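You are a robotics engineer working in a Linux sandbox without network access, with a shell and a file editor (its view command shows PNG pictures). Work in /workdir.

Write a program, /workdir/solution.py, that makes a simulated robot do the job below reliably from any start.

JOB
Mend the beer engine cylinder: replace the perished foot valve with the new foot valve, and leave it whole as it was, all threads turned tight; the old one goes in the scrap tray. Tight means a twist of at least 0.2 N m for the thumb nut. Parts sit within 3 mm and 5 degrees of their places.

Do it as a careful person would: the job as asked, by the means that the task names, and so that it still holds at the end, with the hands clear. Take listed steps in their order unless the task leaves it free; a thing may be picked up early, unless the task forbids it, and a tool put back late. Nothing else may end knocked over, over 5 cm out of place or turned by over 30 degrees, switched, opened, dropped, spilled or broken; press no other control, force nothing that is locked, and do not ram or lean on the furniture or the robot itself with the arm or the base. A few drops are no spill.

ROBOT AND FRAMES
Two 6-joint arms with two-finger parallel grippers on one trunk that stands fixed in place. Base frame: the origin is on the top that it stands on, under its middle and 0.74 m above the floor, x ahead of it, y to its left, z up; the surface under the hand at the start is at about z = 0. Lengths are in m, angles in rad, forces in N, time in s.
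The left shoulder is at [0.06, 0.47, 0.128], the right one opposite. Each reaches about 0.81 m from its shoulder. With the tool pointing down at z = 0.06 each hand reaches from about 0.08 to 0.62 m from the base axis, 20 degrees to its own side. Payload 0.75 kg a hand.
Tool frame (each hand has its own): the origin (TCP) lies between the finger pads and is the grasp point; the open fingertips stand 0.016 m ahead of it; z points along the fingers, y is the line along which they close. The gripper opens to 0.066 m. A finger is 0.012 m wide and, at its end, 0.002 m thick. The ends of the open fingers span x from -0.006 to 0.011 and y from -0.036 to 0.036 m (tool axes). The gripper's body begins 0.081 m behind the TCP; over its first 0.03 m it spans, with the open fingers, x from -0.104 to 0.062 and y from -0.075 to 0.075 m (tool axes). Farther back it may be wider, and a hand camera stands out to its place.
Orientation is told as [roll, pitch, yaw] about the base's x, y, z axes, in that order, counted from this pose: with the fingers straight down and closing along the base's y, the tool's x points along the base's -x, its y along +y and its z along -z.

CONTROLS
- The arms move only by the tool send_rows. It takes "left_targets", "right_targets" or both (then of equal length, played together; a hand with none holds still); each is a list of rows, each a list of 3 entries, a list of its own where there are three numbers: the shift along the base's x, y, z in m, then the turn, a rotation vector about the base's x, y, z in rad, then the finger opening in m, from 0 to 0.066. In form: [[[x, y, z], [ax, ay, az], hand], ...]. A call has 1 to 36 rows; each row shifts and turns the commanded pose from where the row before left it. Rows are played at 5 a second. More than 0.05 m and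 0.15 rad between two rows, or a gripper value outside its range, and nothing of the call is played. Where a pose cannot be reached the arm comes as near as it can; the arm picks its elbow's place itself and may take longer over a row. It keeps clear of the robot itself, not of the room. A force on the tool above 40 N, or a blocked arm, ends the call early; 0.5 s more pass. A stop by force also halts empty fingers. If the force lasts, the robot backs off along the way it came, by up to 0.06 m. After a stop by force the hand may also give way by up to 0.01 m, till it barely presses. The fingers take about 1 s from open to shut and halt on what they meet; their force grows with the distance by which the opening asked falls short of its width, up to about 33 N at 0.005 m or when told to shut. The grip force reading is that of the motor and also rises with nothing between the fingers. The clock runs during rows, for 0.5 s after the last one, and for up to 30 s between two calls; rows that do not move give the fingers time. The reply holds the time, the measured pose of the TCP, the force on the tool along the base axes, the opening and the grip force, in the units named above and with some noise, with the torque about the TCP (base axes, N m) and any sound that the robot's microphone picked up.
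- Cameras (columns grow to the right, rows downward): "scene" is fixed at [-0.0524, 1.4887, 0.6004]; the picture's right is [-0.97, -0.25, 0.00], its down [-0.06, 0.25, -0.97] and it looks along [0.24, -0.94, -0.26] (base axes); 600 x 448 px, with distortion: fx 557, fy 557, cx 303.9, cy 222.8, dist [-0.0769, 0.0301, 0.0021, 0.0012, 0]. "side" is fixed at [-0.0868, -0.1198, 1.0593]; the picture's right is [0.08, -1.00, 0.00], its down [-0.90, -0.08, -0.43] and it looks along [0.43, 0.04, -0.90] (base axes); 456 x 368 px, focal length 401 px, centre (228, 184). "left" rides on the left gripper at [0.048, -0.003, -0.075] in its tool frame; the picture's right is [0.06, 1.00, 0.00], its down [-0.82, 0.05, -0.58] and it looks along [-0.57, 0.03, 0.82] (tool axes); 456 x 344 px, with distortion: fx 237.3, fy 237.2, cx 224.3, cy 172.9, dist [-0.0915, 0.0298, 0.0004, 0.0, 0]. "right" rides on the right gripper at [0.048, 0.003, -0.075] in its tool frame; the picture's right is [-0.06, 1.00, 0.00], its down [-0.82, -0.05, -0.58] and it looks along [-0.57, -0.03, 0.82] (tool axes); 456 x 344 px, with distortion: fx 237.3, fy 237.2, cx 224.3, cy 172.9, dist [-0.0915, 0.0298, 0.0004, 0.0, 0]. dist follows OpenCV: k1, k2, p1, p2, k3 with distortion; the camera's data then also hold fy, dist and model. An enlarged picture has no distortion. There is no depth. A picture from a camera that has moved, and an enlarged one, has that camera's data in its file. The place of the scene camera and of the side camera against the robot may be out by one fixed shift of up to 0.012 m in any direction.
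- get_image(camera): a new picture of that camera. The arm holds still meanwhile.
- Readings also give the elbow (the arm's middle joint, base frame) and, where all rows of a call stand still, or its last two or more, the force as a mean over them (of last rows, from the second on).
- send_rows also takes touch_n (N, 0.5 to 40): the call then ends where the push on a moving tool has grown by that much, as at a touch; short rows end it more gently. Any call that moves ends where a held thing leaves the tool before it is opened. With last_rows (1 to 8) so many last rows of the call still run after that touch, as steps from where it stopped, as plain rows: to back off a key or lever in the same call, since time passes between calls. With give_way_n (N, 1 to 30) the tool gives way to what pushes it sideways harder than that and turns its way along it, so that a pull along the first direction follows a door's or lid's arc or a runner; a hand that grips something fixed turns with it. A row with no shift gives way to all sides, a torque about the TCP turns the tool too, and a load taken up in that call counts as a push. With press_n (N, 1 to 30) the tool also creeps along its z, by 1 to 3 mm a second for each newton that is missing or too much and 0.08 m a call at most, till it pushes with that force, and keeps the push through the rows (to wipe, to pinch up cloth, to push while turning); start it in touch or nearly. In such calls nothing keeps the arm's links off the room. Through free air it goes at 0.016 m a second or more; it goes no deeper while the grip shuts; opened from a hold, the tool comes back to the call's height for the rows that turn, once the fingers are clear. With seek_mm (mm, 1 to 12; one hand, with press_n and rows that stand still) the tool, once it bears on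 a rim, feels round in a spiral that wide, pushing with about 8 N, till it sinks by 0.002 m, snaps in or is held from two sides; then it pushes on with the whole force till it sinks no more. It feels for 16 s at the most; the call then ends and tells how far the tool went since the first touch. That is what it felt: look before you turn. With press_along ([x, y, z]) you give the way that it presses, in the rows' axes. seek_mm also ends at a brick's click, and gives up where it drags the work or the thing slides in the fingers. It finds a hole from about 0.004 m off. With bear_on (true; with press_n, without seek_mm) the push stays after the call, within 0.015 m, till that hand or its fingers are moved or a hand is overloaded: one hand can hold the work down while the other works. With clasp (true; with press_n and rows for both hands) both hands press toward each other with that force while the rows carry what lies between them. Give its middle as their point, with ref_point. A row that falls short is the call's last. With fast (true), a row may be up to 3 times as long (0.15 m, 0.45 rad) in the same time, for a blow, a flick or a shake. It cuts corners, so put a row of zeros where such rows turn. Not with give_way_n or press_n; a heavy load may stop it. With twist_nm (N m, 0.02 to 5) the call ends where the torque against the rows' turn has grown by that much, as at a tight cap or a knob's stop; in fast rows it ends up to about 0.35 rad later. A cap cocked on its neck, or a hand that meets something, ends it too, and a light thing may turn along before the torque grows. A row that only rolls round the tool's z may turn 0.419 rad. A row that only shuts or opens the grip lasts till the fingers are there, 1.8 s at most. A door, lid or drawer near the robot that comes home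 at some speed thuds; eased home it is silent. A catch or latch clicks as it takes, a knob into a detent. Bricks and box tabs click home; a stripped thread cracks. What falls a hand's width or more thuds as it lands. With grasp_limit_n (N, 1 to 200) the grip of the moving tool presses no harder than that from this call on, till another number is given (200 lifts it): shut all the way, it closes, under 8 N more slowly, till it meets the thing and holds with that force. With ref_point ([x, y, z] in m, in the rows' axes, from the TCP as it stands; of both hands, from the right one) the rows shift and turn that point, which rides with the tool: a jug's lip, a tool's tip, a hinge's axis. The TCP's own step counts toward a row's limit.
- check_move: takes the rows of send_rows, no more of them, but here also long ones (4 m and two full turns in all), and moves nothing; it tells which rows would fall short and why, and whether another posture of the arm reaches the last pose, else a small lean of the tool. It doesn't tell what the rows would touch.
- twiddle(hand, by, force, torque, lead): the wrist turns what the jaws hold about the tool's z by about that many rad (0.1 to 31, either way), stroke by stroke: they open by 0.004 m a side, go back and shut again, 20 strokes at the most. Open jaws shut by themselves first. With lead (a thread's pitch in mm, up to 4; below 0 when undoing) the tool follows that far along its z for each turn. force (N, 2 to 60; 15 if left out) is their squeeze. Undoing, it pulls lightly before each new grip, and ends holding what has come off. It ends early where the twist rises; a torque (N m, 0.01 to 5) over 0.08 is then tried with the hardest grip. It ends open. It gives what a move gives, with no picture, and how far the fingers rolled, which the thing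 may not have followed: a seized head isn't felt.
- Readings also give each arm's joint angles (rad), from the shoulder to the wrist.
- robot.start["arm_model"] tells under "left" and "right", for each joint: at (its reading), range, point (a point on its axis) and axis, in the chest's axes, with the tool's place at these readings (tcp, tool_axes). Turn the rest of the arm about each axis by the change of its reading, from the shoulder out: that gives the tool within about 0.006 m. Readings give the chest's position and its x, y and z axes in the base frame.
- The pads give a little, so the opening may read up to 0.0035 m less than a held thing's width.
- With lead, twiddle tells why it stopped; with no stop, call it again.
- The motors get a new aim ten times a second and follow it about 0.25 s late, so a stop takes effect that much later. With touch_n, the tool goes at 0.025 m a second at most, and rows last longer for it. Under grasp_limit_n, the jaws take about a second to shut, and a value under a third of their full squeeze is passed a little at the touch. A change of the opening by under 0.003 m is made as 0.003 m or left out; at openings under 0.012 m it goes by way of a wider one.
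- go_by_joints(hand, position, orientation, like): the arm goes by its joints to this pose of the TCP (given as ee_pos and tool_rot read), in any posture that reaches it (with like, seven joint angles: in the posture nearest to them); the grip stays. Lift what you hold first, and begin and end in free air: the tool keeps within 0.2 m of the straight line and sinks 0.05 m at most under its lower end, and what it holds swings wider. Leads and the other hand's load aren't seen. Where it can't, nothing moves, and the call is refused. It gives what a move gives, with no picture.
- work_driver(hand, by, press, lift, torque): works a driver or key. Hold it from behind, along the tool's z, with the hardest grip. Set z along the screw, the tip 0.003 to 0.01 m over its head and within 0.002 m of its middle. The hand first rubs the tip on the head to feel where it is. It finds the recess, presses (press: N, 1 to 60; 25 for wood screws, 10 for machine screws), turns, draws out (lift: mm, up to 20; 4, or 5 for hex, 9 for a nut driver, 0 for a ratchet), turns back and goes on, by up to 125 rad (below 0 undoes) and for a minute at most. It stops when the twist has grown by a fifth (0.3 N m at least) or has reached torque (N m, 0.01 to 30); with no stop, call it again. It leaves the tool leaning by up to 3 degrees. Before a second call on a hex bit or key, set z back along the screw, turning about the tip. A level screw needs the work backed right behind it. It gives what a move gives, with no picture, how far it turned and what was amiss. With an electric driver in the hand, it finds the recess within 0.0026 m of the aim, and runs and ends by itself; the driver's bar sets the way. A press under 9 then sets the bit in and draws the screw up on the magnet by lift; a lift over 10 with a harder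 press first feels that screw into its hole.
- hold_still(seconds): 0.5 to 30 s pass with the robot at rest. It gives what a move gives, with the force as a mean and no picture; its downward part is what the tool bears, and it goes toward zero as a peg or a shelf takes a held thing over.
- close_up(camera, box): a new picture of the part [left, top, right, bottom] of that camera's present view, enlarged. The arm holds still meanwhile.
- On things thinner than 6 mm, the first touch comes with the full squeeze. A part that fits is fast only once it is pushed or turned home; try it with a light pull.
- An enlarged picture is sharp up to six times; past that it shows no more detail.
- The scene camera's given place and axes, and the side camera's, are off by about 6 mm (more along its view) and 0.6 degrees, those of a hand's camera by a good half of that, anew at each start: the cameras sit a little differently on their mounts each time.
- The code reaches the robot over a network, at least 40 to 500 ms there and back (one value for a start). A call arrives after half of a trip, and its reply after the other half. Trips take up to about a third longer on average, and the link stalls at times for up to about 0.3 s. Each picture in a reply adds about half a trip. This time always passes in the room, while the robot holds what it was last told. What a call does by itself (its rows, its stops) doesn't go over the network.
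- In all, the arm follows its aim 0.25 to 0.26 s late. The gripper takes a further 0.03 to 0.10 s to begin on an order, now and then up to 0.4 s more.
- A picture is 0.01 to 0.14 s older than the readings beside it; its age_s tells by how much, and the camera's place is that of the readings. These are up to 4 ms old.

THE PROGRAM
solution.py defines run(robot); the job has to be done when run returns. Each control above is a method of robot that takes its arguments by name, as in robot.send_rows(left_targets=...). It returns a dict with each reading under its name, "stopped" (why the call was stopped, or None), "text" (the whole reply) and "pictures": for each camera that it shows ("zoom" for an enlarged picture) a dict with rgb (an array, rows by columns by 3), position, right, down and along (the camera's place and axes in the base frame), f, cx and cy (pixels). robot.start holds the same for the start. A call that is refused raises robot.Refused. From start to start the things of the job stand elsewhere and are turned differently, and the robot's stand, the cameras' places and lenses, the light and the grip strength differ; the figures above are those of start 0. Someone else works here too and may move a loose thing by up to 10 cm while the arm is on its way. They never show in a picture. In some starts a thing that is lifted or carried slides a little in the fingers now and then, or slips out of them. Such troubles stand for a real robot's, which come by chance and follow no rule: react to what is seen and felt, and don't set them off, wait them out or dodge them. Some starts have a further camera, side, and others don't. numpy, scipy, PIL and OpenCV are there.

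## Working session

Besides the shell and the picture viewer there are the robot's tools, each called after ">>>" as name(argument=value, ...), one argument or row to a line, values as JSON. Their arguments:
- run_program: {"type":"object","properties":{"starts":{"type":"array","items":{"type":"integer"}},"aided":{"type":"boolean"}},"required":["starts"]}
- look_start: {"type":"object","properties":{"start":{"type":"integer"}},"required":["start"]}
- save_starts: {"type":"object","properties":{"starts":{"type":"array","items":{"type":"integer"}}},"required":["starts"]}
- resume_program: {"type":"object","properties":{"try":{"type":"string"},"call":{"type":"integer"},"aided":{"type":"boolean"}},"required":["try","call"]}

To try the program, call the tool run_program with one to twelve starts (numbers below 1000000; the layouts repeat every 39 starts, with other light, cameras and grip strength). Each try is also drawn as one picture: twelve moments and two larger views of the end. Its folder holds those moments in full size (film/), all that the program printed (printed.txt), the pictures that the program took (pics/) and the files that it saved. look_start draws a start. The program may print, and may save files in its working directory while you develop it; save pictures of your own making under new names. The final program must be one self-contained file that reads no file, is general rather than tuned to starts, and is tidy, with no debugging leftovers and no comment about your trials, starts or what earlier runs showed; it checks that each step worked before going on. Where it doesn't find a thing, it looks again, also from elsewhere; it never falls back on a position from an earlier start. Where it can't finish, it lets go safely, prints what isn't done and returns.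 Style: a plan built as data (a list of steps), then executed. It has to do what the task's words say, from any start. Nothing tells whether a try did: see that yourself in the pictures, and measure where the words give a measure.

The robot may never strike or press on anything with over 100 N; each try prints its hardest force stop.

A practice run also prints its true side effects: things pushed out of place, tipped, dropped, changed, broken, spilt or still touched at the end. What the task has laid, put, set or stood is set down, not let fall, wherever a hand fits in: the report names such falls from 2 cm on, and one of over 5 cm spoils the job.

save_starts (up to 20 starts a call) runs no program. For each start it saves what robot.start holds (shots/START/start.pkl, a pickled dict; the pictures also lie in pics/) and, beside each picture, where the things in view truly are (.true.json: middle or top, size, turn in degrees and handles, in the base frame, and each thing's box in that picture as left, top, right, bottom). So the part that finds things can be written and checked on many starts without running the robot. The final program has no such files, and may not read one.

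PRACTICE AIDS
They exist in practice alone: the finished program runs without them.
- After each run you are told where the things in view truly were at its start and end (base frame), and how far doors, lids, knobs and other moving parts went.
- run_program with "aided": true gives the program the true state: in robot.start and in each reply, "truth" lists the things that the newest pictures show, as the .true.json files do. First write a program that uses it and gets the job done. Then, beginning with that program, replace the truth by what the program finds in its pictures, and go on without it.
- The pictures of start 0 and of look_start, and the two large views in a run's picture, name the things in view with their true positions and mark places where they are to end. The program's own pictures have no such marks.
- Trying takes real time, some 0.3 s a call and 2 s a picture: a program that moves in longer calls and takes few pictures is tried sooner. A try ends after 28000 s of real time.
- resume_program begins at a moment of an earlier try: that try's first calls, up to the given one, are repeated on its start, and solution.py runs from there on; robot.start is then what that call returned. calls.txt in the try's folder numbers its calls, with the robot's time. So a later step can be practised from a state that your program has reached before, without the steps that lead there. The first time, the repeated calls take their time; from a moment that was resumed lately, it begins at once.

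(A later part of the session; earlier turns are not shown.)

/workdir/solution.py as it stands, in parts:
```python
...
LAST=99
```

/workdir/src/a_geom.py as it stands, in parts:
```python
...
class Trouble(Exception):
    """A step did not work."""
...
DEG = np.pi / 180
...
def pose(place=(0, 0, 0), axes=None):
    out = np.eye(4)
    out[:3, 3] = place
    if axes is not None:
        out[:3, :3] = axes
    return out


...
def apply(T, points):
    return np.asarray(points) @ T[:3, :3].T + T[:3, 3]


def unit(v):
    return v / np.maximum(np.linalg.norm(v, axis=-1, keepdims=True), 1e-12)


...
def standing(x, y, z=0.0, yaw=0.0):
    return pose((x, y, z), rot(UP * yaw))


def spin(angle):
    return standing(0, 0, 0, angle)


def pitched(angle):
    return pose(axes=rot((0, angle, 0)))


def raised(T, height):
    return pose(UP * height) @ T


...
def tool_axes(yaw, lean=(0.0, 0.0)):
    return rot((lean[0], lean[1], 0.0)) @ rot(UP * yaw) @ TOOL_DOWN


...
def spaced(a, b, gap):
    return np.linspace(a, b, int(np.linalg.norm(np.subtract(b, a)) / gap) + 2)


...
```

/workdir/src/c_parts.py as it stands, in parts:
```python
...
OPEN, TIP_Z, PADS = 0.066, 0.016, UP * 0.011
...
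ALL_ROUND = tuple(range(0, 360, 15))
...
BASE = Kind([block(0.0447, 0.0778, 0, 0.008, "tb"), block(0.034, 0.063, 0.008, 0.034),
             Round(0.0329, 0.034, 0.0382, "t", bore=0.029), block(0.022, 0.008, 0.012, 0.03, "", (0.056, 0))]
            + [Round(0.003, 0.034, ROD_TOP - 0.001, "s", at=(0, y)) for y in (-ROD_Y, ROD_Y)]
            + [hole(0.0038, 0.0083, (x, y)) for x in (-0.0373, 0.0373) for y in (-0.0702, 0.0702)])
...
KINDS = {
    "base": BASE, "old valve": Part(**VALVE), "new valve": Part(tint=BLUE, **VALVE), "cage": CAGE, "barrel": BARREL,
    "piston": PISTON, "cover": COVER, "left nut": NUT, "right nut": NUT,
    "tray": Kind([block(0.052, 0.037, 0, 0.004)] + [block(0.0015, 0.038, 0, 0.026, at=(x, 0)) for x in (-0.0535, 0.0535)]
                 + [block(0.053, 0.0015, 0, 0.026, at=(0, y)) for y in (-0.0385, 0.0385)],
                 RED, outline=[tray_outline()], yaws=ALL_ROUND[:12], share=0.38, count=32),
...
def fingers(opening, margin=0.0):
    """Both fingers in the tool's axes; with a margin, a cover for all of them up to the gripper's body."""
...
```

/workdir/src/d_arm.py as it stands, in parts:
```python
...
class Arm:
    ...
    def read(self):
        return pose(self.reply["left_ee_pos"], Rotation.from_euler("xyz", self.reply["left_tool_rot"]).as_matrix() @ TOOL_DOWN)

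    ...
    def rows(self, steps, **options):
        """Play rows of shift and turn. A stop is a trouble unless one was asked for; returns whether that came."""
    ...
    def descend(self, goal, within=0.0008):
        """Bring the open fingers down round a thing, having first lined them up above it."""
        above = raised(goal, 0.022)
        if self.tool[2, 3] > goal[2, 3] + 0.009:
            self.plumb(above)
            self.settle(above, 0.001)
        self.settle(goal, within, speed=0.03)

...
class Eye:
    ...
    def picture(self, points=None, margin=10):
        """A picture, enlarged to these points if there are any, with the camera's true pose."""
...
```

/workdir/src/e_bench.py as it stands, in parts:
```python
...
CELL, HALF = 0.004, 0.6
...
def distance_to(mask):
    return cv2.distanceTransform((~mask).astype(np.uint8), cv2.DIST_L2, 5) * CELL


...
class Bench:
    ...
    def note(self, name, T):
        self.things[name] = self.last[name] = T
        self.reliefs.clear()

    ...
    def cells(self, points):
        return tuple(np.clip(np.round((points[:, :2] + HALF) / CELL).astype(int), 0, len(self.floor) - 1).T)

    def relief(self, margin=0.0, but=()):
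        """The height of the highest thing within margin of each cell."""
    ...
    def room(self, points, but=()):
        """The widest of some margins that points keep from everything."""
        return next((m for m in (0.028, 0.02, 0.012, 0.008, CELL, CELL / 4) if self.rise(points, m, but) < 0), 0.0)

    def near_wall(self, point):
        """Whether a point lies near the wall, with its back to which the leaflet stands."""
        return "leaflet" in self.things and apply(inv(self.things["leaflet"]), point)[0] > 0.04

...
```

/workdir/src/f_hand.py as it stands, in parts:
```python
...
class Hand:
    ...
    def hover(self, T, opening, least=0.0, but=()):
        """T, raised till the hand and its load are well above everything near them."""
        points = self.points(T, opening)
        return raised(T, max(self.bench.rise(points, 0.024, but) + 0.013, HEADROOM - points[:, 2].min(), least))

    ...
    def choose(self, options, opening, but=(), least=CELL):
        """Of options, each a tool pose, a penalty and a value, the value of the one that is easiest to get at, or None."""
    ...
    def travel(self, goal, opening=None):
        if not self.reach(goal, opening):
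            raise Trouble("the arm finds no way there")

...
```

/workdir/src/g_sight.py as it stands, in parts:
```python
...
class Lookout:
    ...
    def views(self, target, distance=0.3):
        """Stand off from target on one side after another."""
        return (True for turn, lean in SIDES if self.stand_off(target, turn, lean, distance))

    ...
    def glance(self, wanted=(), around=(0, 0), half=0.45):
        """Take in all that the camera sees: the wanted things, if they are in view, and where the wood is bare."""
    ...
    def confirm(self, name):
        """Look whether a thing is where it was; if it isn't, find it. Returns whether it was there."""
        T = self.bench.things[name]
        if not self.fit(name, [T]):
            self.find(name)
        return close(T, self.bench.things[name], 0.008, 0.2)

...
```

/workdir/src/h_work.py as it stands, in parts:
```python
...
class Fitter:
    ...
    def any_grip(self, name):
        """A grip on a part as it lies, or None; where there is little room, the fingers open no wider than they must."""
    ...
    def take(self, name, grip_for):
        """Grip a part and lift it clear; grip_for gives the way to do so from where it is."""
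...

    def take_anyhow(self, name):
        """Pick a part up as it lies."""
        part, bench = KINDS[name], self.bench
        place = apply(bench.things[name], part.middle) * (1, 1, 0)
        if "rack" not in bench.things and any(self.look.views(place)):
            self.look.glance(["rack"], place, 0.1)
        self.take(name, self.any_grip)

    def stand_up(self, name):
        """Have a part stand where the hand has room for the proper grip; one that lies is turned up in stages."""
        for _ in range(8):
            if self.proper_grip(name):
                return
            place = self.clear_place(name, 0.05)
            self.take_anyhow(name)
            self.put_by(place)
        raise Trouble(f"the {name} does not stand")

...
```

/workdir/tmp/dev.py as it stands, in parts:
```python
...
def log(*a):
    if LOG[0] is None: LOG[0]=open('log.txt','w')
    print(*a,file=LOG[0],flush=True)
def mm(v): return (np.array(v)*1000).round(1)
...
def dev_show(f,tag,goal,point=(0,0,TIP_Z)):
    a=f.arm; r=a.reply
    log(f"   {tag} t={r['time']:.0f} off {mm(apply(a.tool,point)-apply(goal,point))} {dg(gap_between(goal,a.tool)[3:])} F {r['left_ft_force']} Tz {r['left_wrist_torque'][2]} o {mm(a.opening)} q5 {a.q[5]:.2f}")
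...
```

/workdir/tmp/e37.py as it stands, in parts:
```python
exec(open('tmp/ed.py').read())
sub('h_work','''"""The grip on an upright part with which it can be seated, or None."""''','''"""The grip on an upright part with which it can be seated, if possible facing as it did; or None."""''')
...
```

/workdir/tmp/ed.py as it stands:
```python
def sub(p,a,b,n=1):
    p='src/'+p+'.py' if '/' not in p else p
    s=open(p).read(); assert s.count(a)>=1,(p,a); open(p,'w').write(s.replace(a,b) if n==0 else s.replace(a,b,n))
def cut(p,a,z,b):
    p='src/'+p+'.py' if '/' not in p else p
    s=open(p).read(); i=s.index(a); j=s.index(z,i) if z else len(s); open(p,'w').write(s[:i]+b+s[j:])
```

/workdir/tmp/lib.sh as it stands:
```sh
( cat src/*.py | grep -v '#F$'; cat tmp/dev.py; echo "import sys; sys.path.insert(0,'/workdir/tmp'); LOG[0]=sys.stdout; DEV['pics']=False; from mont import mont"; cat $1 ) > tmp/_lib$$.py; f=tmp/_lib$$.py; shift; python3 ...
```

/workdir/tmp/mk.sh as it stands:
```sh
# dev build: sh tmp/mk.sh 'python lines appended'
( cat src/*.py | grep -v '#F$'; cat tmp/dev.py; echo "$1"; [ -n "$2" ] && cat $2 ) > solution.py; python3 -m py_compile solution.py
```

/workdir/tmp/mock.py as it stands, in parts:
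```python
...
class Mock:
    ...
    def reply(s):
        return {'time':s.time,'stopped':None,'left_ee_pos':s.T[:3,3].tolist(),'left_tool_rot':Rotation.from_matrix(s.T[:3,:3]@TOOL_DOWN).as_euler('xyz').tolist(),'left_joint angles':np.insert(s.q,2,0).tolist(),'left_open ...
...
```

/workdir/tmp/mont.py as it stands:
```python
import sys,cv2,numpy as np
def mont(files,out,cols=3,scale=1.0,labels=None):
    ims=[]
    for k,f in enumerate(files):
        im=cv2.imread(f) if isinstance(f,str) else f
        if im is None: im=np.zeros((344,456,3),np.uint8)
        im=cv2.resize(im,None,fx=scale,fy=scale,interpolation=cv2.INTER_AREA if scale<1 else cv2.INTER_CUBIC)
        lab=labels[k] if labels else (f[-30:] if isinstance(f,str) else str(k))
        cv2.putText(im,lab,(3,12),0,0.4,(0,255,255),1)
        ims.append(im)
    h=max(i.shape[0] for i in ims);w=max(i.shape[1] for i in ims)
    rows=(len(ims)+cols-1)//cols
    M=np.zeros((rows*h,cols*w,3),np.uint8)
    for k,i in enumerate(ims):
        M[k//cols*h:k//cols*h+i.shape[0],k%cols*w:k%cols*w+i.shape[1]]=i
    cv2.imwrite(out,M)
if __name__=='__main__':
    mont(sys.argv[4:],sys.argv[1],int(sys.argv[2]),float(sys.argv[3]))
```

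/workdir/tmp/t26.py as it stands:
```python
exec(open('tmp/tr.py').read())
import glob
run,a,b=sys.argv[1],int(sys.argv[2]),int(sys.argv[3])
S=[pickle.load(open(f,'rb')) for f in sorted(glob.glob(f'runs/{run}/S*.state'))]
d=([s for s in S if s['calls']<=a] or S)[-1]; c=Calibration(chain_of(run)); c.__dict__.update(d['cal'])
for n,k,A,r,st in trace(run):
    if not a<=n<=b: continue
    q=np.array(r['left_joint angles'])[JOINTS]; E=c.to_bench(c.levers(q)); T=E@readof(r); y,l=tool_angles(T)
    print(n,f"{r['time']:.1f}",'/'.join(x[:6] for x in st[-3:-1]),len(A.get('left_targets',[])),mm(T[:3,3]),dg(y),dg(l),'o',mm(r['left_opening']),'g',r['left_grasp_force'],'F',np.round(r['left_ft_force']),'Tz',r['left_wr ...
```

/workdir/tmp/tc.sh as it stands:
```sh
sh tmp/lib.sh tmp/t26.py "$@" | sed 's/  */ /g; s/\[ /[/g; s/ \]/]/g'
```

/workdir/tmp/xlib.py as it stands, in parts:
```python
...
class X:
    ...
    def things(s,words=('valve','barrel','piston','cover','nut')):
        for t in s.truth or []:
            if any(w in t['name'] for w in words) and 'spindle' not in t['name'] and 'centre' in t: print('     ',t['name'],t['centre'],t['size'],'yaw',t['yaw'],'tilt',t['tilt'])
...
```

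```bash
cd /workdir && cat > tmp/t46.py <<'EOF'
import re,glob
import numpy as np
for f in sorted(glob.glob('runs/0[234]*/log.txt')):
    t=open(f).read()
    if 'INJECT' in t.upper() or 'dropping' in t: continue
    ev=[]; step=''
    for l in t.splitlines():
        if l.startswith('STEP'): step=l.split(' t=')[0][5:]
        m=re.search(r'_held\] share ([\d.]+)\S* n \d+ d \[([^\]]*)\] \[([^\]]*)\]',l)
        if m:
            d=np.array(m[2].split(),float); a=np.array(m[3].split(),float)
            if np.abs(d).max()>2.2 or np.abs(a).max()>3: ev.append(f'{step}: {m[1]} {d} {a}')
        if 'STOP' in l and 'left the tool' in l: ev.append(f'{step}: SLIP')
    if ev: print(f[5:-8]); print('   '+'\n   '.join(ev))
EOF
python3 tmp/t46.py | tail -120; cat tmp/drop.py
```

```text
030_start0
   8 put the perished valve in the scrap tray: SLIP
030_start11
   8 put the perished valve in the scrap tray: 0.58 [-2.5  0.5 -0.6] [-0.7 -3.1  1.2]
030_start13
   2 take off the left nut: SLIP
   2 take off the left nut: SLIP
   2 take off the left nut: 0.59 [-2.5  0.2 -0.2] [-0.2  0.5  0. ]
030_start2
   6 take off the barrel: 0.69 [-3.1  1.7  0.3] [-0.9 -1.   0. ]
030_start3
   7 take out the valve cage: 0.62 [-3.6  0.2  0. ] [-0.3 -8.1 -0.1]
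030_start4
   5 take out the piston: 0.74 [-0.2  0.5  2.5] [-0.2  0.2  0. ]
   7 take out the valve cage: 0.69 [-5.2  0.2  0.1] [ -0.3 -12.7  -0.2]
   12 put back the piston: SLIP
031_start2
   6 take off the barrel: 0.69 [-2.6  0.9  0.7] [-0.5 -0.9  0. ]
033_start22
   2 take off the left nut: SLIP
   2 take off the left nut: SLIP
033_start26
   6 take off the barrel: 0.59 [-2.9 -0.3 -0.2] [ 0.2 -1.3  0. ]
033_start28
   6 take off the barrel: 0.56 [-2.7  1.3  0.4] [-0.7 -1.3  0. ]
033_start29
   4 take off the cover: 0.82 [0.3 0.1 3.1] [-0.1  1.5 -0. ]
034_start22
   6 take off the barrel: 0.63 [-1.1  0.4  5. ] [-0.2 -0.7  0. ]
   13 put back the cover: 0.80 [0.4 0.1 3.1] [0.3 1.1 0.2]
034_start29
   6 take off the barrel: 0.69 [-1.6  0.6  5.3] [-0.3 -0.6  0. ]
   11 put back the barrel: SLIP
   13 put back the cover: SLIP
034_start33
   3 take off the right nut: 0.52 [0.9 0.2 2.5] [-0.2  2.4  0.1]
034_start34
   3 take off the right nut: SLIP
   12 put back the piston: 0.70 [ 2.   0.4 11.2] [-0.2  0.5  0.1]
   15 run the right nut down: 0.56 [-1.4  0.   3.8] [-0.2 -1.1  0. ]
037_start40
   6 take off the barrel: 0.65 [-2.4  1.5 -0.1] [-0.9 -1.   0. ]
037_start58
   3 take off the right nut: SLIP
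   3 take off the right nut: SLIP
   3 take off the right nut: SLIP
037_start60
   6 take off the barrel: 0.73 [-2.3  1.   0.3] [-0.6 -0.9  0. ]
   15 run the right nut down: 0.56 [-2.3  0.1 -0.6] [ 0.1 -1.3 -0. ]
037_start77
   5 take out the piston: SLIP
   5 take out the piston: 0.65 [ 2.1 -0.1  7.7] [ 0.   0.2 -0.2]
   5 take out the piston: 0.83 [-1.6  0.7  3.2] [ 0.   3.6 -0.8]
   5 take out the piston: 0.67 [ 0.3 -1.3 -6.9] [  0.1 -17.4   1.7]
040_start116
   10 put back the valve cage: 0.58 [-2.3  0.2  0.3] [-0.4 -0.5  0.1]
040_start54
   6 take off the barrel: 0.40 [-0.6  1.2  3.5] [-0.7 -0.4  0. ]
   12 put back the piston: 0.69 [-0.1 -0.1  7. ] [ 0.1 -0.3 -0. ]
040_start57
   12 put back the piston: 0.67 [-0.2  0.1  3.2] [-0.1 -0.   0. ]
040_start69
   4 take off the cover: 0.83 [0.4 0.  5.1] [ 0.1  1.9 -0.2]
   6 take off the barrel: 0.66 [-2.6  0.9 -0.1] [-0.6 -1.4 -0. ]
   8 put the perished valve in the scrap tray: 0.61 [-0.6  0.1  3. ] [-0.1 -0.8 -0.3]
   15 run the right nut down: SLIP
040_start97
   9 fit the new valve: 0.54 [-3.7 -0.2  0.5] [ 0.3 -4.8 -0.8]
041_start390
   2 take off the left nut: SLIP
041_start391
   6 take off the barrel: SLIP
   6 take off the barrel: 0.67 [-2.7  0.6  0.2] [-0.3 -1.6  0. ]
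   11 put back the barrel: 0.67 [ 0.7 -0.5  4.2] [0.4 0.  0. ]
041_start394
   13 put back the cover: 0.81 [0.6 0.  4.7] [ 0.2  1.9 -0.2]
041_start396
   2 take off the left nut: SLIP
   3 take off the right nut: SLIP
   3 take off the right nut: 0.60 [ 2.6 -0.1  0.9] [-0.2  0.4 -0.7]
   13 put back the cover: 0.82 [0.5 0.  4.8] [ 0.1  2.  -0.3]
   15 run the right nut down: SLIP
041_start398
   6 take off the barrel: 0.63 [-2.3  1.   0.5] [-0.6 -1.   0. ]
041_start400
   3 take off the right nut: SLIP
041_start402
   4 take off the cover: 0.83 [ 0.6 -0.1  3.1] [ 0.3  1.6 -0.1]
def arm_drops(f):
    rng=np.random.default_rng(int(abs(sum(DEV['start']['left_ee_pos']))*1e4)+SEED)
    todo={int(k):round(rng.uniform(0.15,0.95),2) for k in rng.choice(POOL,NDROPS,replace=False)}; log('START',todo); print('drops',todo); rows=f.arm.rows
    def dropping(steps,**o):
        if DEV['step'] in todo and f.hand.held and len(steps)>4 and any(x.name=='reach' for x in traceback.extract_stack()):
            n=max(1,int(len(steps)*todo.pop(DEV['step']))); a=f.arm; w=min(a.opening+0.012,OPEN)
            a.call('send_rows',left_targets=[[s[:3].tolist(),s[3:].tolist(),0.0 if i<n else w] for i,s in enumerate((steps+[np.zeros(6)]*3)[:n+3])])
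            a.grip(0); log('INJECTED DROP',f.hand.held); raise Trouble('injected drop')
        return rows(steps,**o)
    f.arm.rows=dropping
_dev_step=dev_step
def dev_step(f,number,purpose):
    if 'step' not in DEV: arm_drops(f)
    DEV['step']=number
    return _dev_step(f,number,purpose)
```

```bash
cd /workdir && sh tmp/tc.sh 041_start396 714 722; sh tmp/tc.sh 041_start396 728 735;  sh tmp/tc.sh 041_start396 742 752; cd runs/041_start396;  python3 ../../tmp/mont.py ../../tmp/m.png 3 0.9 138_right_nut.jpg 144_right_nut.jpg 143_glance.jpg ../041_start400/038_right_nut.jpg ../041_start400/035_right_nut.jpg ../041_start400/039_glance.jpg
```

```text
715 1119.5 plumb/go 2 [-0.1 208.6 36.9] 0.5 [0. 40.2] o 41.9 g 0.1 F [0. 0. 1.] Tz 0.01 q5 0.18 
716 1120.5 settle/go 1 [-7. 208.9 33.] 0.7 [-0.1 40.8] o 41.9 g 0.0 F [4. -0. -2.] Tz -0.02 q5 0.18 
717 1121.6 settle/go 1 [-7.1 208.3 34.9] 0.2 [0.1 40.4] o 41.9 g 0.1 F [2. -1. -2.] Tz 0.05 q5 0.18 
718 1122.6 settle/trim 1 [-6. 209.5 34.5] -0.0 [0.6 40.1] o 41.9 g 0.0 F [2. 0. -2.] Tz 0.01 q5 0.18 
719 1124.3 settle/go 4 [-3.1 208.5 16.6] -0.0 [0.4 39.7] o 41.9 g 0.0 F [0. -1. 2.] Tz 0.0 q5 0.17 
720 1125.3 settle/go 1 [-3.1 208.3 16.4] -0.0 [0.1 39.7] o 41.9 g 0.0 F [-3. 1. 15.] Tz 0.14 q5 0.17 
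721 1126.8 plumb/go 3 [-10.1 209.8 54.1] -0.5 [0.2 41.] o 41.9 g 0.1 F [-1. -0. -2.] Tz -0.02 q5 0.17 
722 1130.7 reach/go 15 [-209.5 65.5 200.9] -70.1 [-7.9 -2.3] o 65.9 g 0.0 F [0. 1. -1.] Tz -0.02 q5 0.04 
729 1148.2 reach/go 9 [-6.4 207.3 58.2] 0.1 [0.4 40.2] o 41.9 g 0.1 F [-3. 1. -0.] Tz -0.06 q5 0.18 
731 1150.4 plumb/go 2 [-2.7 208.5 36.7] 0.3 [1.2 40.5] o 41.9 g 0.0 F [-1. 0. 1.] Tz -0.04 q5 0.19 
732 1151.4 settle/go 1 [-4.5 209.1 35.1] 0.9 [1.3 40.4] o 41.9 g 0.0 F [3. -0. -2.] Tz -0.02 q5 0.20 
733 1152.5 settle/trim 1 [-6.5 209.1 36.9] 1.0 [1.2 41.] o 41.9 g 0.1 F [2. -1. -1.] Tz 0.01 q5 0.20 
734 1154.1 settle/go 4 [-4.6 208.9 18.6] 0.4 [1.2 40.6] o 41.9 g 0.1 F [-6. 2. 15.] Tz 0.2 q5 0.19 
735 1155.6 plumb/go 3 [-7.6 208.3 49.8] 0.2 [1. 41.2] o 41.9 g 0.0 F [-0. 1. -1.] Tz -0.03 q5 0.19 
744 1179.0 reach/go 12 [-9.7 212.1 59.7] 44.9 [-27.1 28.4] o 41.9 g 0.1 F [-4. -0. 0.] Tz -0.01 q5 0.59 
746 1181.2 plumb/go 2 [-6.7 216.1 39.1] 45.8 [-29.4 29.2] o 41.9 g 0.2 F [-1. 0. 1.] Tz -0.04 q5 0.55 
747 1182.2 settle/go 1 [-7.6 217. 34.9] 44.9 [-29.6 29.5] o 41.9 g 0.2 F [0. 0. 1.] Tz 0.01 q5 0.53 
748 1183.3 settle/trim 1 [-9.3 216.1 35.1] 45.2 [-30. 29.8] o 41.9 g 0.1 F [1. 0. -0.] Tz -0.01 q5 0.53 
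749 1185.0 settle/go 4 [-8.3 217.8 13.6] 45.0 [-29.5 29.6] o 41.9 g 0.0 F [1. 0. 1.] Tz 0.05 q5 0.50 
750 1186.0 settle/trim 1 [-9.6 217.2 13.7] 45.2 [-29.8 29.8] o 41.9 g 0.1 F [-0. 0. 2.] Tz 0.01 q5 0.50 
751 1187.0 settle/trim 1 [-10.4 216.4 13.2] 44.6 [-30. 30.3] o 41.9 g 0.0 F [-1. 1. 3.] Tz -0.02 q5 0.49 
752 1188.1 settle/trim 1 [-10.3 216.3 13.1] 44.6 [-30. 30.1] o 41.6 g 0.0 F [-2. 4. 12.] Tz -0.08 q5 0.49 
```

View /workdir/tmp/m.png

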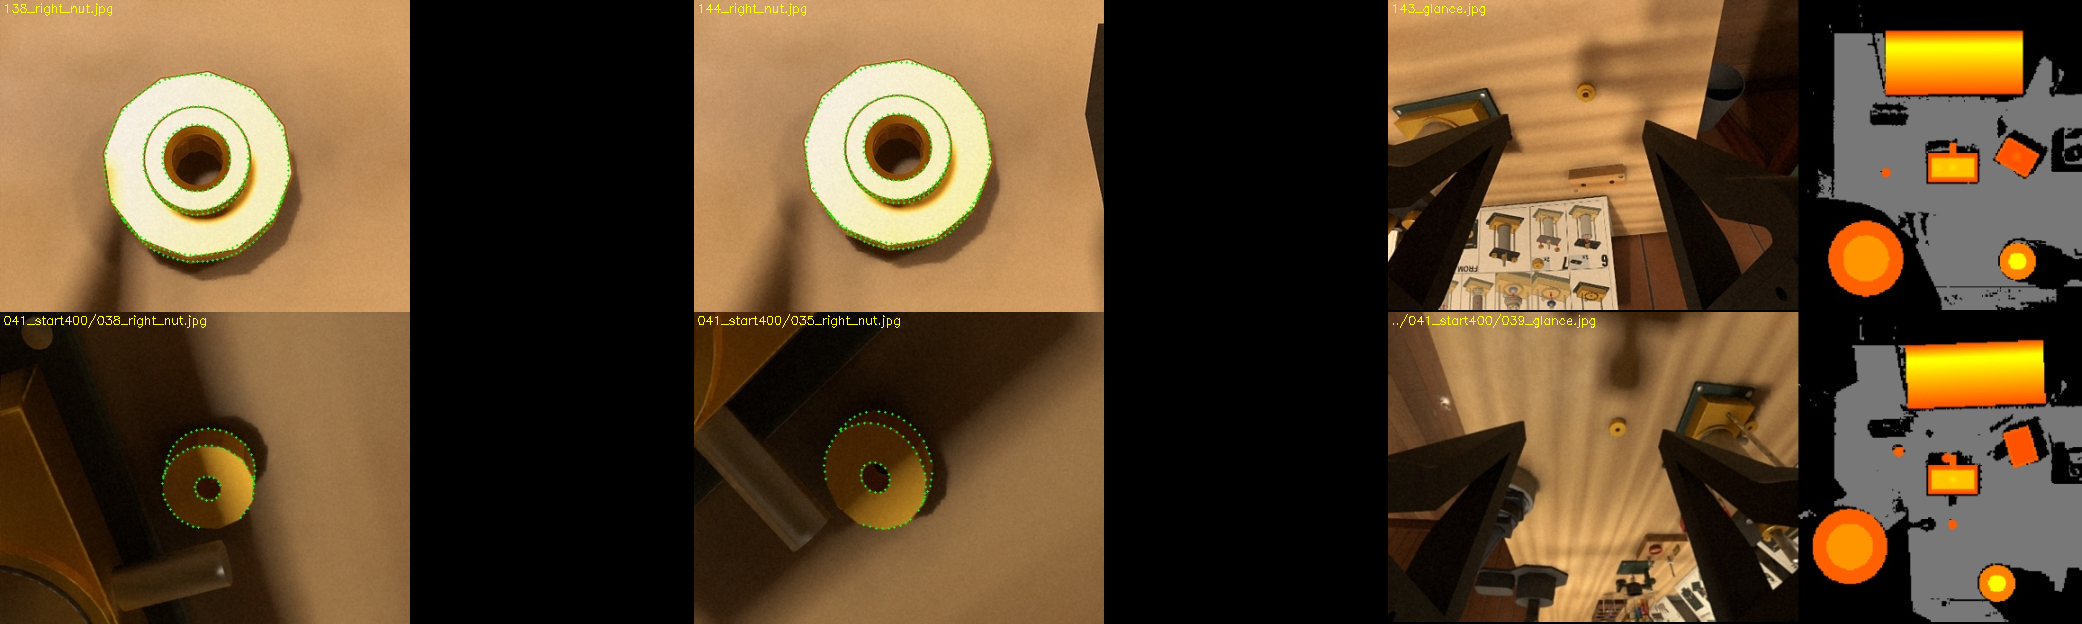

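```bash
cd /workdir && cat > tmp/e38.py <<'EOF'
exec(open('tmp/ed.py').read())
cut('h_work','    def take_anyhow','    def stand_up','''    def slide_out(self, name):
        """Draw a part out of a tight corner, under the shut fingertips."""
        arm, bench, hand = self.arm, self.bench, self.hand
        points = apply(bench.things[name], KINDS[name].skin)
        top = points[points[:, 2] > points[:, 2].max() - 0.002].mean(0)
        way = bench.way_out(name, 0.05)
        tools = [(standing(*top, side * DEG) @ pitched(lean * DEG) @ pose(axes=tool_axes(yaw * DEG)) @ pose((-0.004, 0, -TIP_Z)), lean / 15)
                 for side, lean, yaw in product(ALL_ROUND[::2], (0, 15, 30, 45), ALL_ROUND[::2])]
        T = hand.choose([(T, penalty, T) for T, penalty in tools if bench.room(hand.points(pose(way) @ T, 0.0), (name,))],
                        0.0, (name,), CELL / 4)
        if T is None:
            raise Trouble(f"no fingertip gets at the {name}")
        hand.travel(hand.hover(T, 0.0, 0.02), 0.0)
        arm.descend(raised(T, 0.005))
        dev_show(self, f"slide {mm(way)}", T)  #D
        arm.rows([np.zeros(6)] * 6 + [np.r_[way / 15, 0, 0, 0]] * 15, press_n=2, press_along=[0, 0, -1])
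        dev_show(self, "slid", T)  #D
        bench.note(name, pose(way) @ bench.things[name])
        any(self.look.views(top + way))
        self.look.confirm(name)

    def take_anyhow(self, name):
        """Pick a part up as it lies."""
        part, bench = KINDS[name], self.bench
        place = apply(bench.things[name], part.middle) * (1, 1, 0)
        if "rack" not in bench.things and any(self.look.views(place)):
            self.look.glance(["rack"], place, 0.22)
        if not self.any_grip(name):
            self.slide_out(name)
        self.take(name, self.any_grip)

''')
sub('e_bench','''    def near_wall(self''','''    def way_out(self, name, length):
        """The shift along the bench that takes a part the farthest from the other things."""
        space = distance_to(self.relief(0.0, (name,)) > 0)
        middle = apply(self.things[name], KINDS[name].middle)
        return max((length * spin(angle * DEG)[:3, 0] for angle in ALL_ROUND),
                   key=lambda way: space[self.cells(spaced(middle, middle + way, CELL))].sum())

    def near_wall(self''')
EOF
python3 tmp/e38.py; sh tmp/mk.sh 'RESUME=("041_start400",3); LAST=4
def h(f):
    f.bench.last=dict(f.bench.things); f.bench.note("right nut",pose((.0667,.0193,-.0006))); f.look.landmark=BASE.solids; f.arm.asked=OPEN
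HOOKS={3:h}'
```

```text
(no output)
```

>>> resume_program(
  try="041_start400",
  call=183,
)

```text
start 400: the program ran to its end; ended at 962 s after 357 calls; force stops 0; side effects: none; picture: runs/042_start400/film.png
truly, at the start (base frame, m): foot valve middle [0.373, 0.349, 0.017], turned -88.0 degrees; valve cage middle [0.303, 0.171, 0.047], turned -84.0 degrees; steel barrel middle [0.303, 0.171, 0.097], turned -84.0 degrees; piston middle [0.303, 0.171, 0.136], turned -84.0 degrees; top cover middle [0.303, 0.171, 0.165], turned -84.0 degrees; thumb nut middle [0.298, 0.221, 0.172], turned -84.0 degrees; thumb nut middle [0.309, 0.121, 0.172], turned -84.0 degrees; scrap tray top [0.429, -0.028, 0.004], turned -156.0 degrees; tasting glass middle [0.353, -0.634, 0.035], turned 96.0 degrees; tasting glass middle [0.44, -0.624, 0.035], turned 96.0 degrees; coil spring middle [0.365, -0.225, 0.037], turned 96.0 degrees; tasting glass middle [0.528, -0.614, 0.035], turned 96.0 degrees; valve spindle middle [0.422, -0.218, 0.043], turned 96.0 degrees; sealing ring middle [0.358, -0.167, 0.033], turned 96.0 degrees; red miniature middle [0.536, -0.699, 0.053], turned -84.0 degrees; measure badge middle [0.416, -0.163, 0.022], turned -84.0 degrees
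truly, at the end (base frame, m): foot valve middle [0.373, 0.349, 0.017], turned -88.0 degrees; valve cage middle [0.303, 0.171, 0.047], turned -84.0 degrees; steel barrel middle [0.303, 0.171, 0.098], turned -84.0 degrees; piston middle [0.303, 0.171, 0.136], turned -84.0 degrees; top cover middle [0.303, 0.171, 0.165], turned -84.0 degrees; thumb nut middle [0.164, 0.156, 0.007], turned 56.0 degrees; thumb nut middle [0.368, 0.204, 0.009], turned 124.0 degrees; scrap tray top [0.429, -0.028, 0.004], turned -156.0 degrees; tasting glass middle [0.353, -0.634, 0.035], turned 96.0 degrees; tasting glass middle [0.44, -0.624, 0.035], turned 96.0 degrees; coil spring middle [0.365, -0.225, 0.037], turned 96.0 degrees; tasting glass middle [0.528, -0.614, 0.035], turned 96.0 degrees; valve spindle middle [0.422, -0.218, 0.043], turned 96.0 degrees; sealing ring middle [0.358, -0.167, 0.033], turned 96.0 degrees; red miniature middle [0.536, -0.699, 0.053], turned -84.0 degrees; measure badge middle [0.416, -0.163, 0.022], turned -84.0 degrees
Trouble while trying to take off the right nut: the hand has no room at the right nut
Trouble while trying to take off the right nut: the hand has no room at the right nut
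Trouble while trying to take off the right nut: the hand has no room at the right nut
Trouble while trying to take off the right nut: the hand has no room at the right nut
Trouble while trying to take off the right nut: the hand has no room at the right nut
Trouble while trying to take off the right nut: the hand has no room at the right nut
Trouble while trying to take off the right nut: the fingers did not get the right nut
Trouble while trying to take off the right nut: the fingers did not get the right nut
Not done: take off the right nut; take off the cover; take out the piston; take off the barrel; take out the valve cage; put the perished valve in the scrap tray; fit the new valve; put back the valve cage; put back the barrel; put back the piston; put back the cover; run the left nut down; run the right nut down; tighten the nuts; make sure that the cylinder is whole; make sure that the perished valve is in the scrap tray; take the hand clear
```

```bash
cd /workdir; grep -v "rack\|glance" runs/042_start400/log.txt | cut -c1-190 | head -40; sh tmp/tc.sh 042_start400 190 202
```

```text
STEP 3 take off the right nut t=286 call 119 cpu 1
   choose room 0.004 yaw -0.0 lean [-15.  26.] at [77.2 23.1 25.5]
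   slide [35.4 35.4  0. ] t=304 off [-0.1  0.6  4.3] [-0.2 -0.  -0.3] F [0.2, -0.2, 0.6] Tz 0.01 o 0.0 q5 0.42
   slid t=309 off [31.5 28.8 -7. ] [-0.1  0.7 -1. ] F [-5.1, 0.8, 3.4] Tz 0.05 o 0.0 q5 0.34
  [034_right_nut] share 0.04/0.04 n 124 d [-0.3  1.4 -0.3] [-0. -0.  0.] at [101.7  56.1  -0.9] tilt 0.0 yaw 0.0
   find right nut
  [035_right_nut] share 0.16/0.15 n 132 d [-16.3  -8.7  13. ] [-119.6   22.3  112.9] at [85.7 46.  13.1] tilt 93.4 yaw -26.5
  [036_right_nut] share 0.33/0.28 n 71 d [ 0.9 -5.8  7.9] [-85.4  48.1  95.7] at [154.1 139.7   8. ] tilt 83.5 yaw 120.8
  [037_right_nut] share 0.67/0.64 n 123 d [-8.9 -1.8 -0.2] [-0.5 -0.5 -0. ] at [65.5 19.7 -0.1] tilt 0.7 yaw -0.0
  [039_right_nut] share 0.00/0.00 n 0 d [0. 0. 0.] [0. 0. 0.] at [65.5 19.7 -0.1] tilt 0.7 yaw -0.0
  [040_right_nut] share 0.75/0.71 n 129 d [ 0.   0.1 -0.3] [-0.1 -0.8  0. ] at [65.5 19.8 -0.4] tilt 1.4 yaw 0.0
TROUBLE the hand has no room at the right nut t 332.4 call 146 at [ 97.7  95.9 205.7] ['unscrew:1900', 'park:1777', 'stand_up:1766', 'take_anyhow:1758', 'take:1667']
   choose room 0.004 yaw -0.0 lean [-15.  26.] at [75.7 23.7 25.7]
   slide [25.  43.3  0. ] t=348 off [ 0.2 -0.4  4.1] [-0.2  0.1  0.1] F [0.8, -1.0, 1.1] Tz 0.0 o 0.0 q5 0.42
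   slid t=352 off [20.8 36.6 -9.9] [ 0.1  1.3 -0.3] F [-3.5, 1.1, 1.6] Tz 0.06 o 0.0 q5 0.33
  [042_right_nut] share 0.12/0.06 n 126 d [-6.9 -5.5 -1.2] [ 0.1 -0.3  0. ] at [83.6 57.6 -1.6] tilt 1.7 yaw 0.0
   find right nut
  [043_right_nut] share 0.33/0.28 n 128 d [-18.7 -27.   10.3] [  78.    42.8 -101.4] at [71.8 36.1 10.4] tilt 75.1 yaw -121.7
  [044_right_nut] share 0.67/0.64 n 123 d [ 7.9 10.2 -0.3] [-0.4 -0.6  0.1] at [65.2 19.4 -0.2] tilt 0.7 yaw 0.1
  [046_right_nut] share 0.00/0.00 n 0 d [0. 0. 0.] [0. 0. 0.] at [65.2 19.4 -0.2] tilt 0.7 yaw 0.1
  [047_right_nut] share 0.76/0.73 n 130 d [-0.4  0.4 -0.9] [-0.1 -0.7  0. ] at [64.8 19.7 -1.1] tilt 1.4 yaw 0.1
TROUBLE the hand has no room at the right nut t 372.5 call 166 at [ 99.2  93.3 205.3] ['unscrew:1900', 'park:1777', 'stand_up:1766', 'take_anyhow:1758', 'take:1667']
   choose room 0.004 yaw -0.0 lean [-15.  26.] at [75.  23.6 25. ]
   slide [35.4 35.4  0. ] t=387 off [0.6 0.2 4.9] [-0.1 -0.2  0.3] F [1.2, -1.2, 1.6] Tz 0.0 o 0.0 q5 0.43
   slid t=392 off [32.2 30.7 -9.1] [ 0.5  0.9 -0.3] F [-3.6, 0.8, 0.1] Tz 0.1 o 0.0 q5 0.35
  [049_right_nut] share 0.12/0.07 n 126 d [-14.4  -2.4  -5.2] [-0.  -0.3 -0. ] at [85.7 52.7 -6.3] tilt 1.7 yaw 0.1
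   find right nut
  [050_right_nut] share 0.27/0.25 n 139 d [-26.3 -19.6  11.7] [ 90.1  44.6 -99.4] at [73.9 35.4 11.8] tilt 84.3 yaw -126.1
  [051_right_nut] share 0.59/0.32 n 132 d [ 3.  -0.7 17.6] [-68.3  68.2  69.9] at [154.1 145.3  17.7] tilt 88.6 yaw 89.2
  [052_right_nut] share 0.71/0.70 n 130 d [12.   7.2  1. ] [-0.2 -0.5  0. ] at [64.5 20.4  1.1] tilt 0.5 yaw 0.0
  [054_right_nut] share 0.00/0.00 n 0 d [0. 0. 0.] [0. 0. 0.] at [64.5 20.4  1.1] tilt 0.5 yaw 0.0
  [055_right_nut] share 0.77/0.75 n 132 d [ 0.7  0.3 -1.6] [-0.1 -0.8  0. ] at [65.1 20.7 -0.5] tilt 1.3 yaw 0.1
TROUBLE the hand has no room at the right nut t 414.1 call 187 at [ 98.2  94.3 209.9] ['unscrew:1900', 'park:1777', 'stand_up:1766', 'take_anyhow:1758', 'take:1667']
   choose room 0.004 yaw -30.0 lean [-26.  15.] at [72.3 25.7 27.4]
   slide [35.4 35.4  0. ] t=429 off [ 0.3 -0.2  4. ] [-0.2 -0.1  0.3] F [0.0, -0.2, 1.6] Tz 0.02 o 0.0 q5 -0.30
   slid t=434 off [ 31.5  31.  -10.5] [0.3 0.9 0.1] F [-3.4, 0.4, 0.8] Tz 0.1 o 0.0 q5 -0.39
  [057_right_nut] share 0.04/0.04 n 127 d [-0.3  0.3  0.5] [ 0.1 -0.2  0. ] at [100.2  56.4   0. ] tilt 1.5 yaw 0.1
   find right nut
  [058_right_nut] share 0.29/0.26 n 147 d [-27.4 -20.7   9.2] [  85.5   42.3 -101.8] at [73.1 35.4  9.3] tilt 79.8 yaw -124.3
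  [059_right_nut] share 0.31/0.30 n 73 d [-8.4  7.7 11.8] [ 50.5  79.1 -50.6] at [143.1 154.6  11.9] tilt 89.8 yaw -52.7
190 424.7 reach/go 13 [72.3 26.6 148.2] -29.4 [-25.7 14.5] o 0.0 g 25.7 F [0. 1. 2.] Tz 0.02 q5 -0.07 
191 425.7 plumb/go 2 [72.3 25.1 115.6] -29.7 [-26.1 14.7] o 0.0 g 25.6 F [0. -1. 1.] Tz 0.02 q5 -0.14 
192 426.6 plumb/go 2 [71.5 25.5 85.5] -30.2 [-26. 15.2] o 0.0 g 25.9 F [0. -0. 1.] Tz 0.01 q5 -0.20 
193 427.6 plumb/go 2 [72.2 26.3 53.7] -30.3 [-26.1 15.3] o 0.0 g 26.0 F [0. -1. 1.] Tz -0.01 q5 -0.27 
194 428.9 settle/go 4 [72.5 25.5 31.3] -29.7 [-26.3 14.8] o 0.0 g 25.8 F [0. -0. 2.] Tz 0.02 q5 -0.30 
195 433.7 take_a/slide_ 21 [104. 56.7 16.8] -29.7 [-25.8 15.8] o 0.0 g 25.6 F [-3. 0. 1.] Tz 0.1 q5 -0.39 
196 434.8 plumb/go 3 [106.3 56.7 59.5] -29.9 [-25.5 16.] o 0.0 g 25.6 F [-0. -1. -3.] Tz -0.01 q5 -0.30 
197 437.4 reach/go 9 [57.8 105.1 222.6] -41.9 [-6.1 -6.7] o 66.0 g 0.0 F [3. -1. 1.] Tz -0.05 q5 -0.01 
199 438.8 reach/go 1 [48.1 108.3 200.9] -41.0 [-5.2 -6.3] o 66.0 g 0.1 F [3. -1. 1.] Tz -0.04 q5 0.02 
```

```bash
cd /workdir && cat > tmp/x1.py <<'EOF'
RESUME=("041_start400",3); LAST=4
def h(f):
    f.bench.last=dict(f.bench.things); f.bench.note("right nut",pose((.0667,.0193,-.0006))); f.look.landmark=BASE.solids; f.arm.asked=OPEN
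    a=f.arm; hand=f.hand; top=np.array([.0667,.0193,.0135]); way=np.array([.035,.035,0])
    T=pose(top,tool_axes(0,np.array([-15,26])*DEG))@pose((-0.004,0,-TIP_Z))
    hand.travel(hand.hover(T,0.0,0.02),0.0); a.descend(raised(T,0.005)); k=[0]
    def pic(tag):
        dev_show(f,tag,T); v,c=f.look.eye.picture(top+np.array([[-.02,-.02,0],[.02,.02,0],[.02,-.02,0],[-.02,.02,0]])); k[0]+=1; cv2.imwrite(f'x{k[0]:02d}.png',v.rgb[:,:,::-1])
    pic('above')
    a.rows([np.zeros(6)]*12,press_n=3,press_along=[0,0,-1]); pic('pressed'); log(a.reply['text'][:300])
    for i in range(5):
        a.rows([np.r_[way/15,0,0,0]]*2,press_n=3,press_along=[0,0,-1]); pic('drag')
    return True
HOOKS={3:h}
EOF
sh tmp/mk.sh '' tmp/x1.py
```

```text
(no output)
```

>>> resume_program(
  try="041_start400",
  call=183,
)

```text
start 400: the program ran to its end; ended at 301 s after 18 calls; force stops 0; side effects: none; picture: runs/043_start400/film.png
truly, at the start (base frame, m): foot valve middle [0.373, 0.349, 0.017], turned -88.0 degrees; valve cage middle [0.303, 0.171, 0.047], turned -84.0 degrees; steel barrel middle [0.303, 0.171, 0.097], turned -84.0 degrees; piston middle [0.303, 0.171, 0.136], turned -84.0 degrees; top cover middle [0.303, 0.171, 0.165], turned -84.0 degrees; thumb nut middle [0.298, 0.221, 0.172], turned -84.0 degrees; thumb nut middle [0.309, 0.121, 0.172], turned -84.0 degrees; scrap tray top [0.429, -0.028, 0.004], turned -156.0 degrees; tasting glass middle [0.353, -0.634, 0.035], turned 96.0 degrees; tasting glass middle [0.44, -0.624, 0.035], turned 96.0 degrees; coil spring middle [0.365, -0.225, 0.037], turned 96.0 degrees; tasting glass middle [0.528, -0.614, 0.035], turned 96.0 degrees; valve spindle middle [0.422, -0.218, 0.043],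 turned 96.0 degrees; sealing ring middle [0.358, -0.167, 0.033], turned 96.0 degrees; red miniature middle [0.536, -0.699, 0.053], turned -84.0 degrees; measure badge middle [0.416, -0.163, 0.022], turned -84.0 degrees
truly, at the end (base frame, m): foot valve middle [0.373, 0.349, 0.017], turned -88.0 degrees; valve cage middle [0.303, 0.171, 0.047], turned -84.0 degrees; steel barrel middle [0.303, 0.171, 0.098], turned -84.0 degrees; top cover middle [0.303, 0.171, 0.165], turned -84.0 degrees; thumb nut middle [0.164, 0.156, 0.007], turned 56.0 degrees; thumb nut middle [0.37, 0.202, 0.009], turned 126.0 degrees; scrap tray top [0.429, -0.028, 0.004], turned -156.0 degrees; leaflet middle [0.63, 0.14, 0.133], turned -82.0 degrees; scrap tray middle [0.429, -0.028, 0.013], turned -156.0 degrees; tasting glass middle [0.353, -0.634, 0.035], turned 96.0 degrees; tasting glass middle [0.44, -0.624, 0.035], turned 96.0 degrees; coil spring middle [0.365, -0.225, 0.037], turned 96.0 degrees; measure badge middle [0.416, -0.163, 0.022], turned -84.0 degrees; sealing ring middle [0.358, -0.167, 0.033], turned 96.0 degrees; tasting glass middle [0.528, -0.614, 0.035], turned 96.0 degrees; valve spindle middle [0.422, -0.218, 0.043], turned 96.0 degrees
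```

```bash
cd /workdir && d=$(ls -d runs/*_start400 | tail -1); cut -c1-190 $d/log.txt | head -30; python3 tmp/mont.py tmp/m.png 4 0.7 $d/x0*.png
```

```text
STEP 3 take off the right nut t=286 call 119 cpu 0
   above t=293 off [ 0.3 -0.1  4.1] [-0.1  0.3 -0. ] F [0.6, 0.5, 2.5] Tz 0.01 o 0.0 q5 0.42
   pressed t=296 off [ 0.9 -1.   3.9] [-0.4  0.1 -0. ] F [1.1, 1.3, 3.9] Tz -0.07 o 0.0 q5 0.42
time: 296.0
left_ee_pos: [0.3794, 0.2007, 0.0311]
left_tool_rot: [-0.293, 0.469, 0.101]
left_ft_force: [1.1, 1.3, 3.9]
left_mean force: [0.9, 0.77, 4.41]
left_wrist_torque: [0.06, 0.0, -0.07]
left_opening: 0.0
left_grasp_force: 26.2
left_joint angles: [0.469, 0.497, 0.0, 1.642, 0.522, 1.283, 0.417]

   drag t=297 off [ 0.4 -0.4  3.6] [-0.6  0.5 -0.3] F [-2.0, -0.2, 6.6] Tz 0.04 o 0.0 q5 0.41
   drag t=298 off [6.3 7.6 2.1] [-0.3  0.8  0.2] F [-2.8, 1.0, 3.3] Tz 0.09 o 0.0 q5 0.40
   drag t=299 off [ 8.2 11.7 -1.3] [ 0.1  1.2 -0.2] F [-3.7, 1.8, 0.0] Tz 0.13 o 0.0 q5 0.39
   drag t=300 off [13.  15.7 -4.4] [ 0.1  1.2 -0.3] F [-4.6, 0.9, 0.5] Tz 0.1 o 0.0 q5 0.38
   drag t=301 off [17.8 19.  -7.5] [ 0.1  1.2 -0.3] F [-2.5, 2.0, 1.4] Tz 0.05 o 0.0 q5 0.37
```

View /workdir/tmp/m.png

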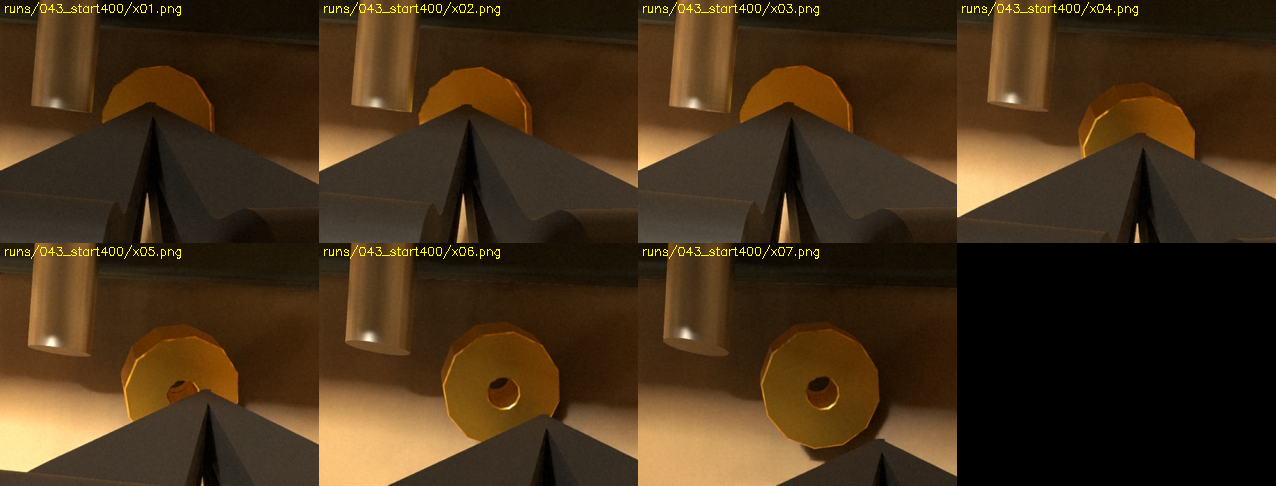

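```bash
cd /workdir && python3 - <<'EOF'
exec(open('tmp/ed.py').read())
sub('tmp/x1.py','''    T=pose(top,tool_axes(0,np.array([-15,26])*DEG))@pose((-0.004,0,-TIP_Z))
''','''    T=pose(axes=tool_axes(0,np.array([-15,26])*DEG)); c=apply(T,np.vstack([x.corners for x in fingers(0.0)])); T=pose(top-0.0075*unit(way)-c[c[:,2].argmin()])@T
''')
EOF
sh tmp/mk.sh '' tmp/x1.py
```

```text
(no output)
```

>>> resume_program(
  try="041_start400",
  call=183,
)

```text
start 400: the program ran to its end; ended at 309 s after 27 calls; force stops 0; side effects: cylinder nut is still touched; picture: runs/044_start400/film.png
truly, at the start (base frame, m): foot valve middle [0.373, 0.349, 0.017], turned -88.0 degrees; valve cage middle [0.303, 0.171, 0.047], turned -84.0 degrees; steel barrel middle [0.303, 0.171, 0.097], turned -84.0 degrees; piston middle [0.303, 0.171, 0.136], turned -84.0 degrees; top cover middle [0.303, 0.171, 0.165], turned -84.0 degrees; thumb nut middle [0.298, 0.221, 0.172], turned -84.0 degrees; thumb nut middle [0.309, 0.121, 0.172], turned -84.0 degrees; scrap tray top [0.429, -0.028, 0.004], turned -156.0 degrees; tasting glass middle [0.353, -0.634, 0.035], turned 96.0 degrees; tasting glass middle [0.44, -0.624, 0.035], turned 96.0 degrees; coil spring middle [0.365, -0.225, 0.037], turned 96.0 degrees; tasting glass middle [0.528, -0.614, 0.035], turned 96.0 degrees; valve spindle middle [0.422, -0.218, 0.043], turned 96.0 degrees; sealing ring middle [0.358, -0.167, 0.033], turned 96.0 degrees; red miniature middle [0.536, -0.699, 0.053], turned -84.0 degrees; measure badge middle [0.416, -0.163, 0.022], turned -84.0 degrees
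truly, at the end (base frame, m): foot valve middle [0.373, 0.349, 0.017], turned -88.0 degrees; valve cage middle [0.303, 0.171, 0.047], turned -84.0 degrees; steel barrel middle [0.303, 0.171, 0.098], turned -84.0 degrees; top cover middle [0.303, 0.171, 0.165], turned -84.0 degrees; thumb nut middle [0.164, 0.156, 0.007], turned 56.0 degrees; thumb nut middle [0.371, 0.218, 0.009], turned 116.0 degrees; scrap tray top [0.429, -0.028, 0.004], turned -156.0 degrees; scrap tray middle [0.429, -0.028, 0.013], turned -156.0 degrees; leaflet middle [0.63, 0.14, 0.133], turned -82.0 degrees; tasting glass middle [0.353, -0.634, 0.035], turned 96.0 degrees; tasting glass middle [0.44, -0.624, 0.035], turned 96.0 degrees; measure badge middle [0.416, -0.163, 0.022], turned -84.0 degrees; sealing ring middle [0.358, -0.167, 0.033], turned 96.0 degrees; coil spring middle [0.365, -0.225, 0.037], turned 96.0 degrees; tasting glass middle [0.528, -0.614, 0.035], turned 96.0 degrees; valve spindle middle [0.422, -0.218, 0.043], turned 96.0 degrees
```

```bash
cd /workdir && d=$(ls -d runs/*_start400 | tail -1); grep "t=" $d/log.txt | cut -c1-190 | head -30; python3 tmp/mont.py tmp/m.png 4 0.7 $d/x0*.png
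```

```text
STEP 3 take off the right nut t=286 call 119 cpu 0
   above t=300 off [ 0.6 -0.1  6.1] [ 0.1 -0.1  0.4] F [-0.3, -0.6, -2.5] Tz 0.0 o 0.0 q5 0.45
   pressed t=303 off [ 6.8 -5.   0.7] [-1.7 -1.5  0.8] F [0.2, 0.5, 7.3] Tz -0.02 o 0.0 q5 0.42
   drag t=304 off [ 6.4 -4.1  1. ] [-1.8 -1.3  0.6] F [-2.4, -1.4, 5.0] Tz 0.03 o 0.0 q5 0.41
   drag t=306 off [12.   4.8 -2.6] [-1.2 -0.9  0.9] F [-3.5, 1.1, 1.6] Tz 0.1 o 0.0 q5 0.41
   drag t=307 off [15.3  6.9 -4.4] [-1.4 -0.9  0.7] F [-4.8, 0.0, 3.8] Tz 0.07 o 0.0 q5 0.40
   drag t=308 off [21.3 11.1 -5.7] [-1.3 -0.9  0.8] F [-3.8, -0.1, 2.3] Tz 0.08 o 0.0 q5 0.39
   drag t=309 off [26.1 15.2 -7.4] [-1.4 -0.9  0.8] F [-3.9, 0.6, 2.1] Tz 0.11 o 0.0 q5 0.38
```

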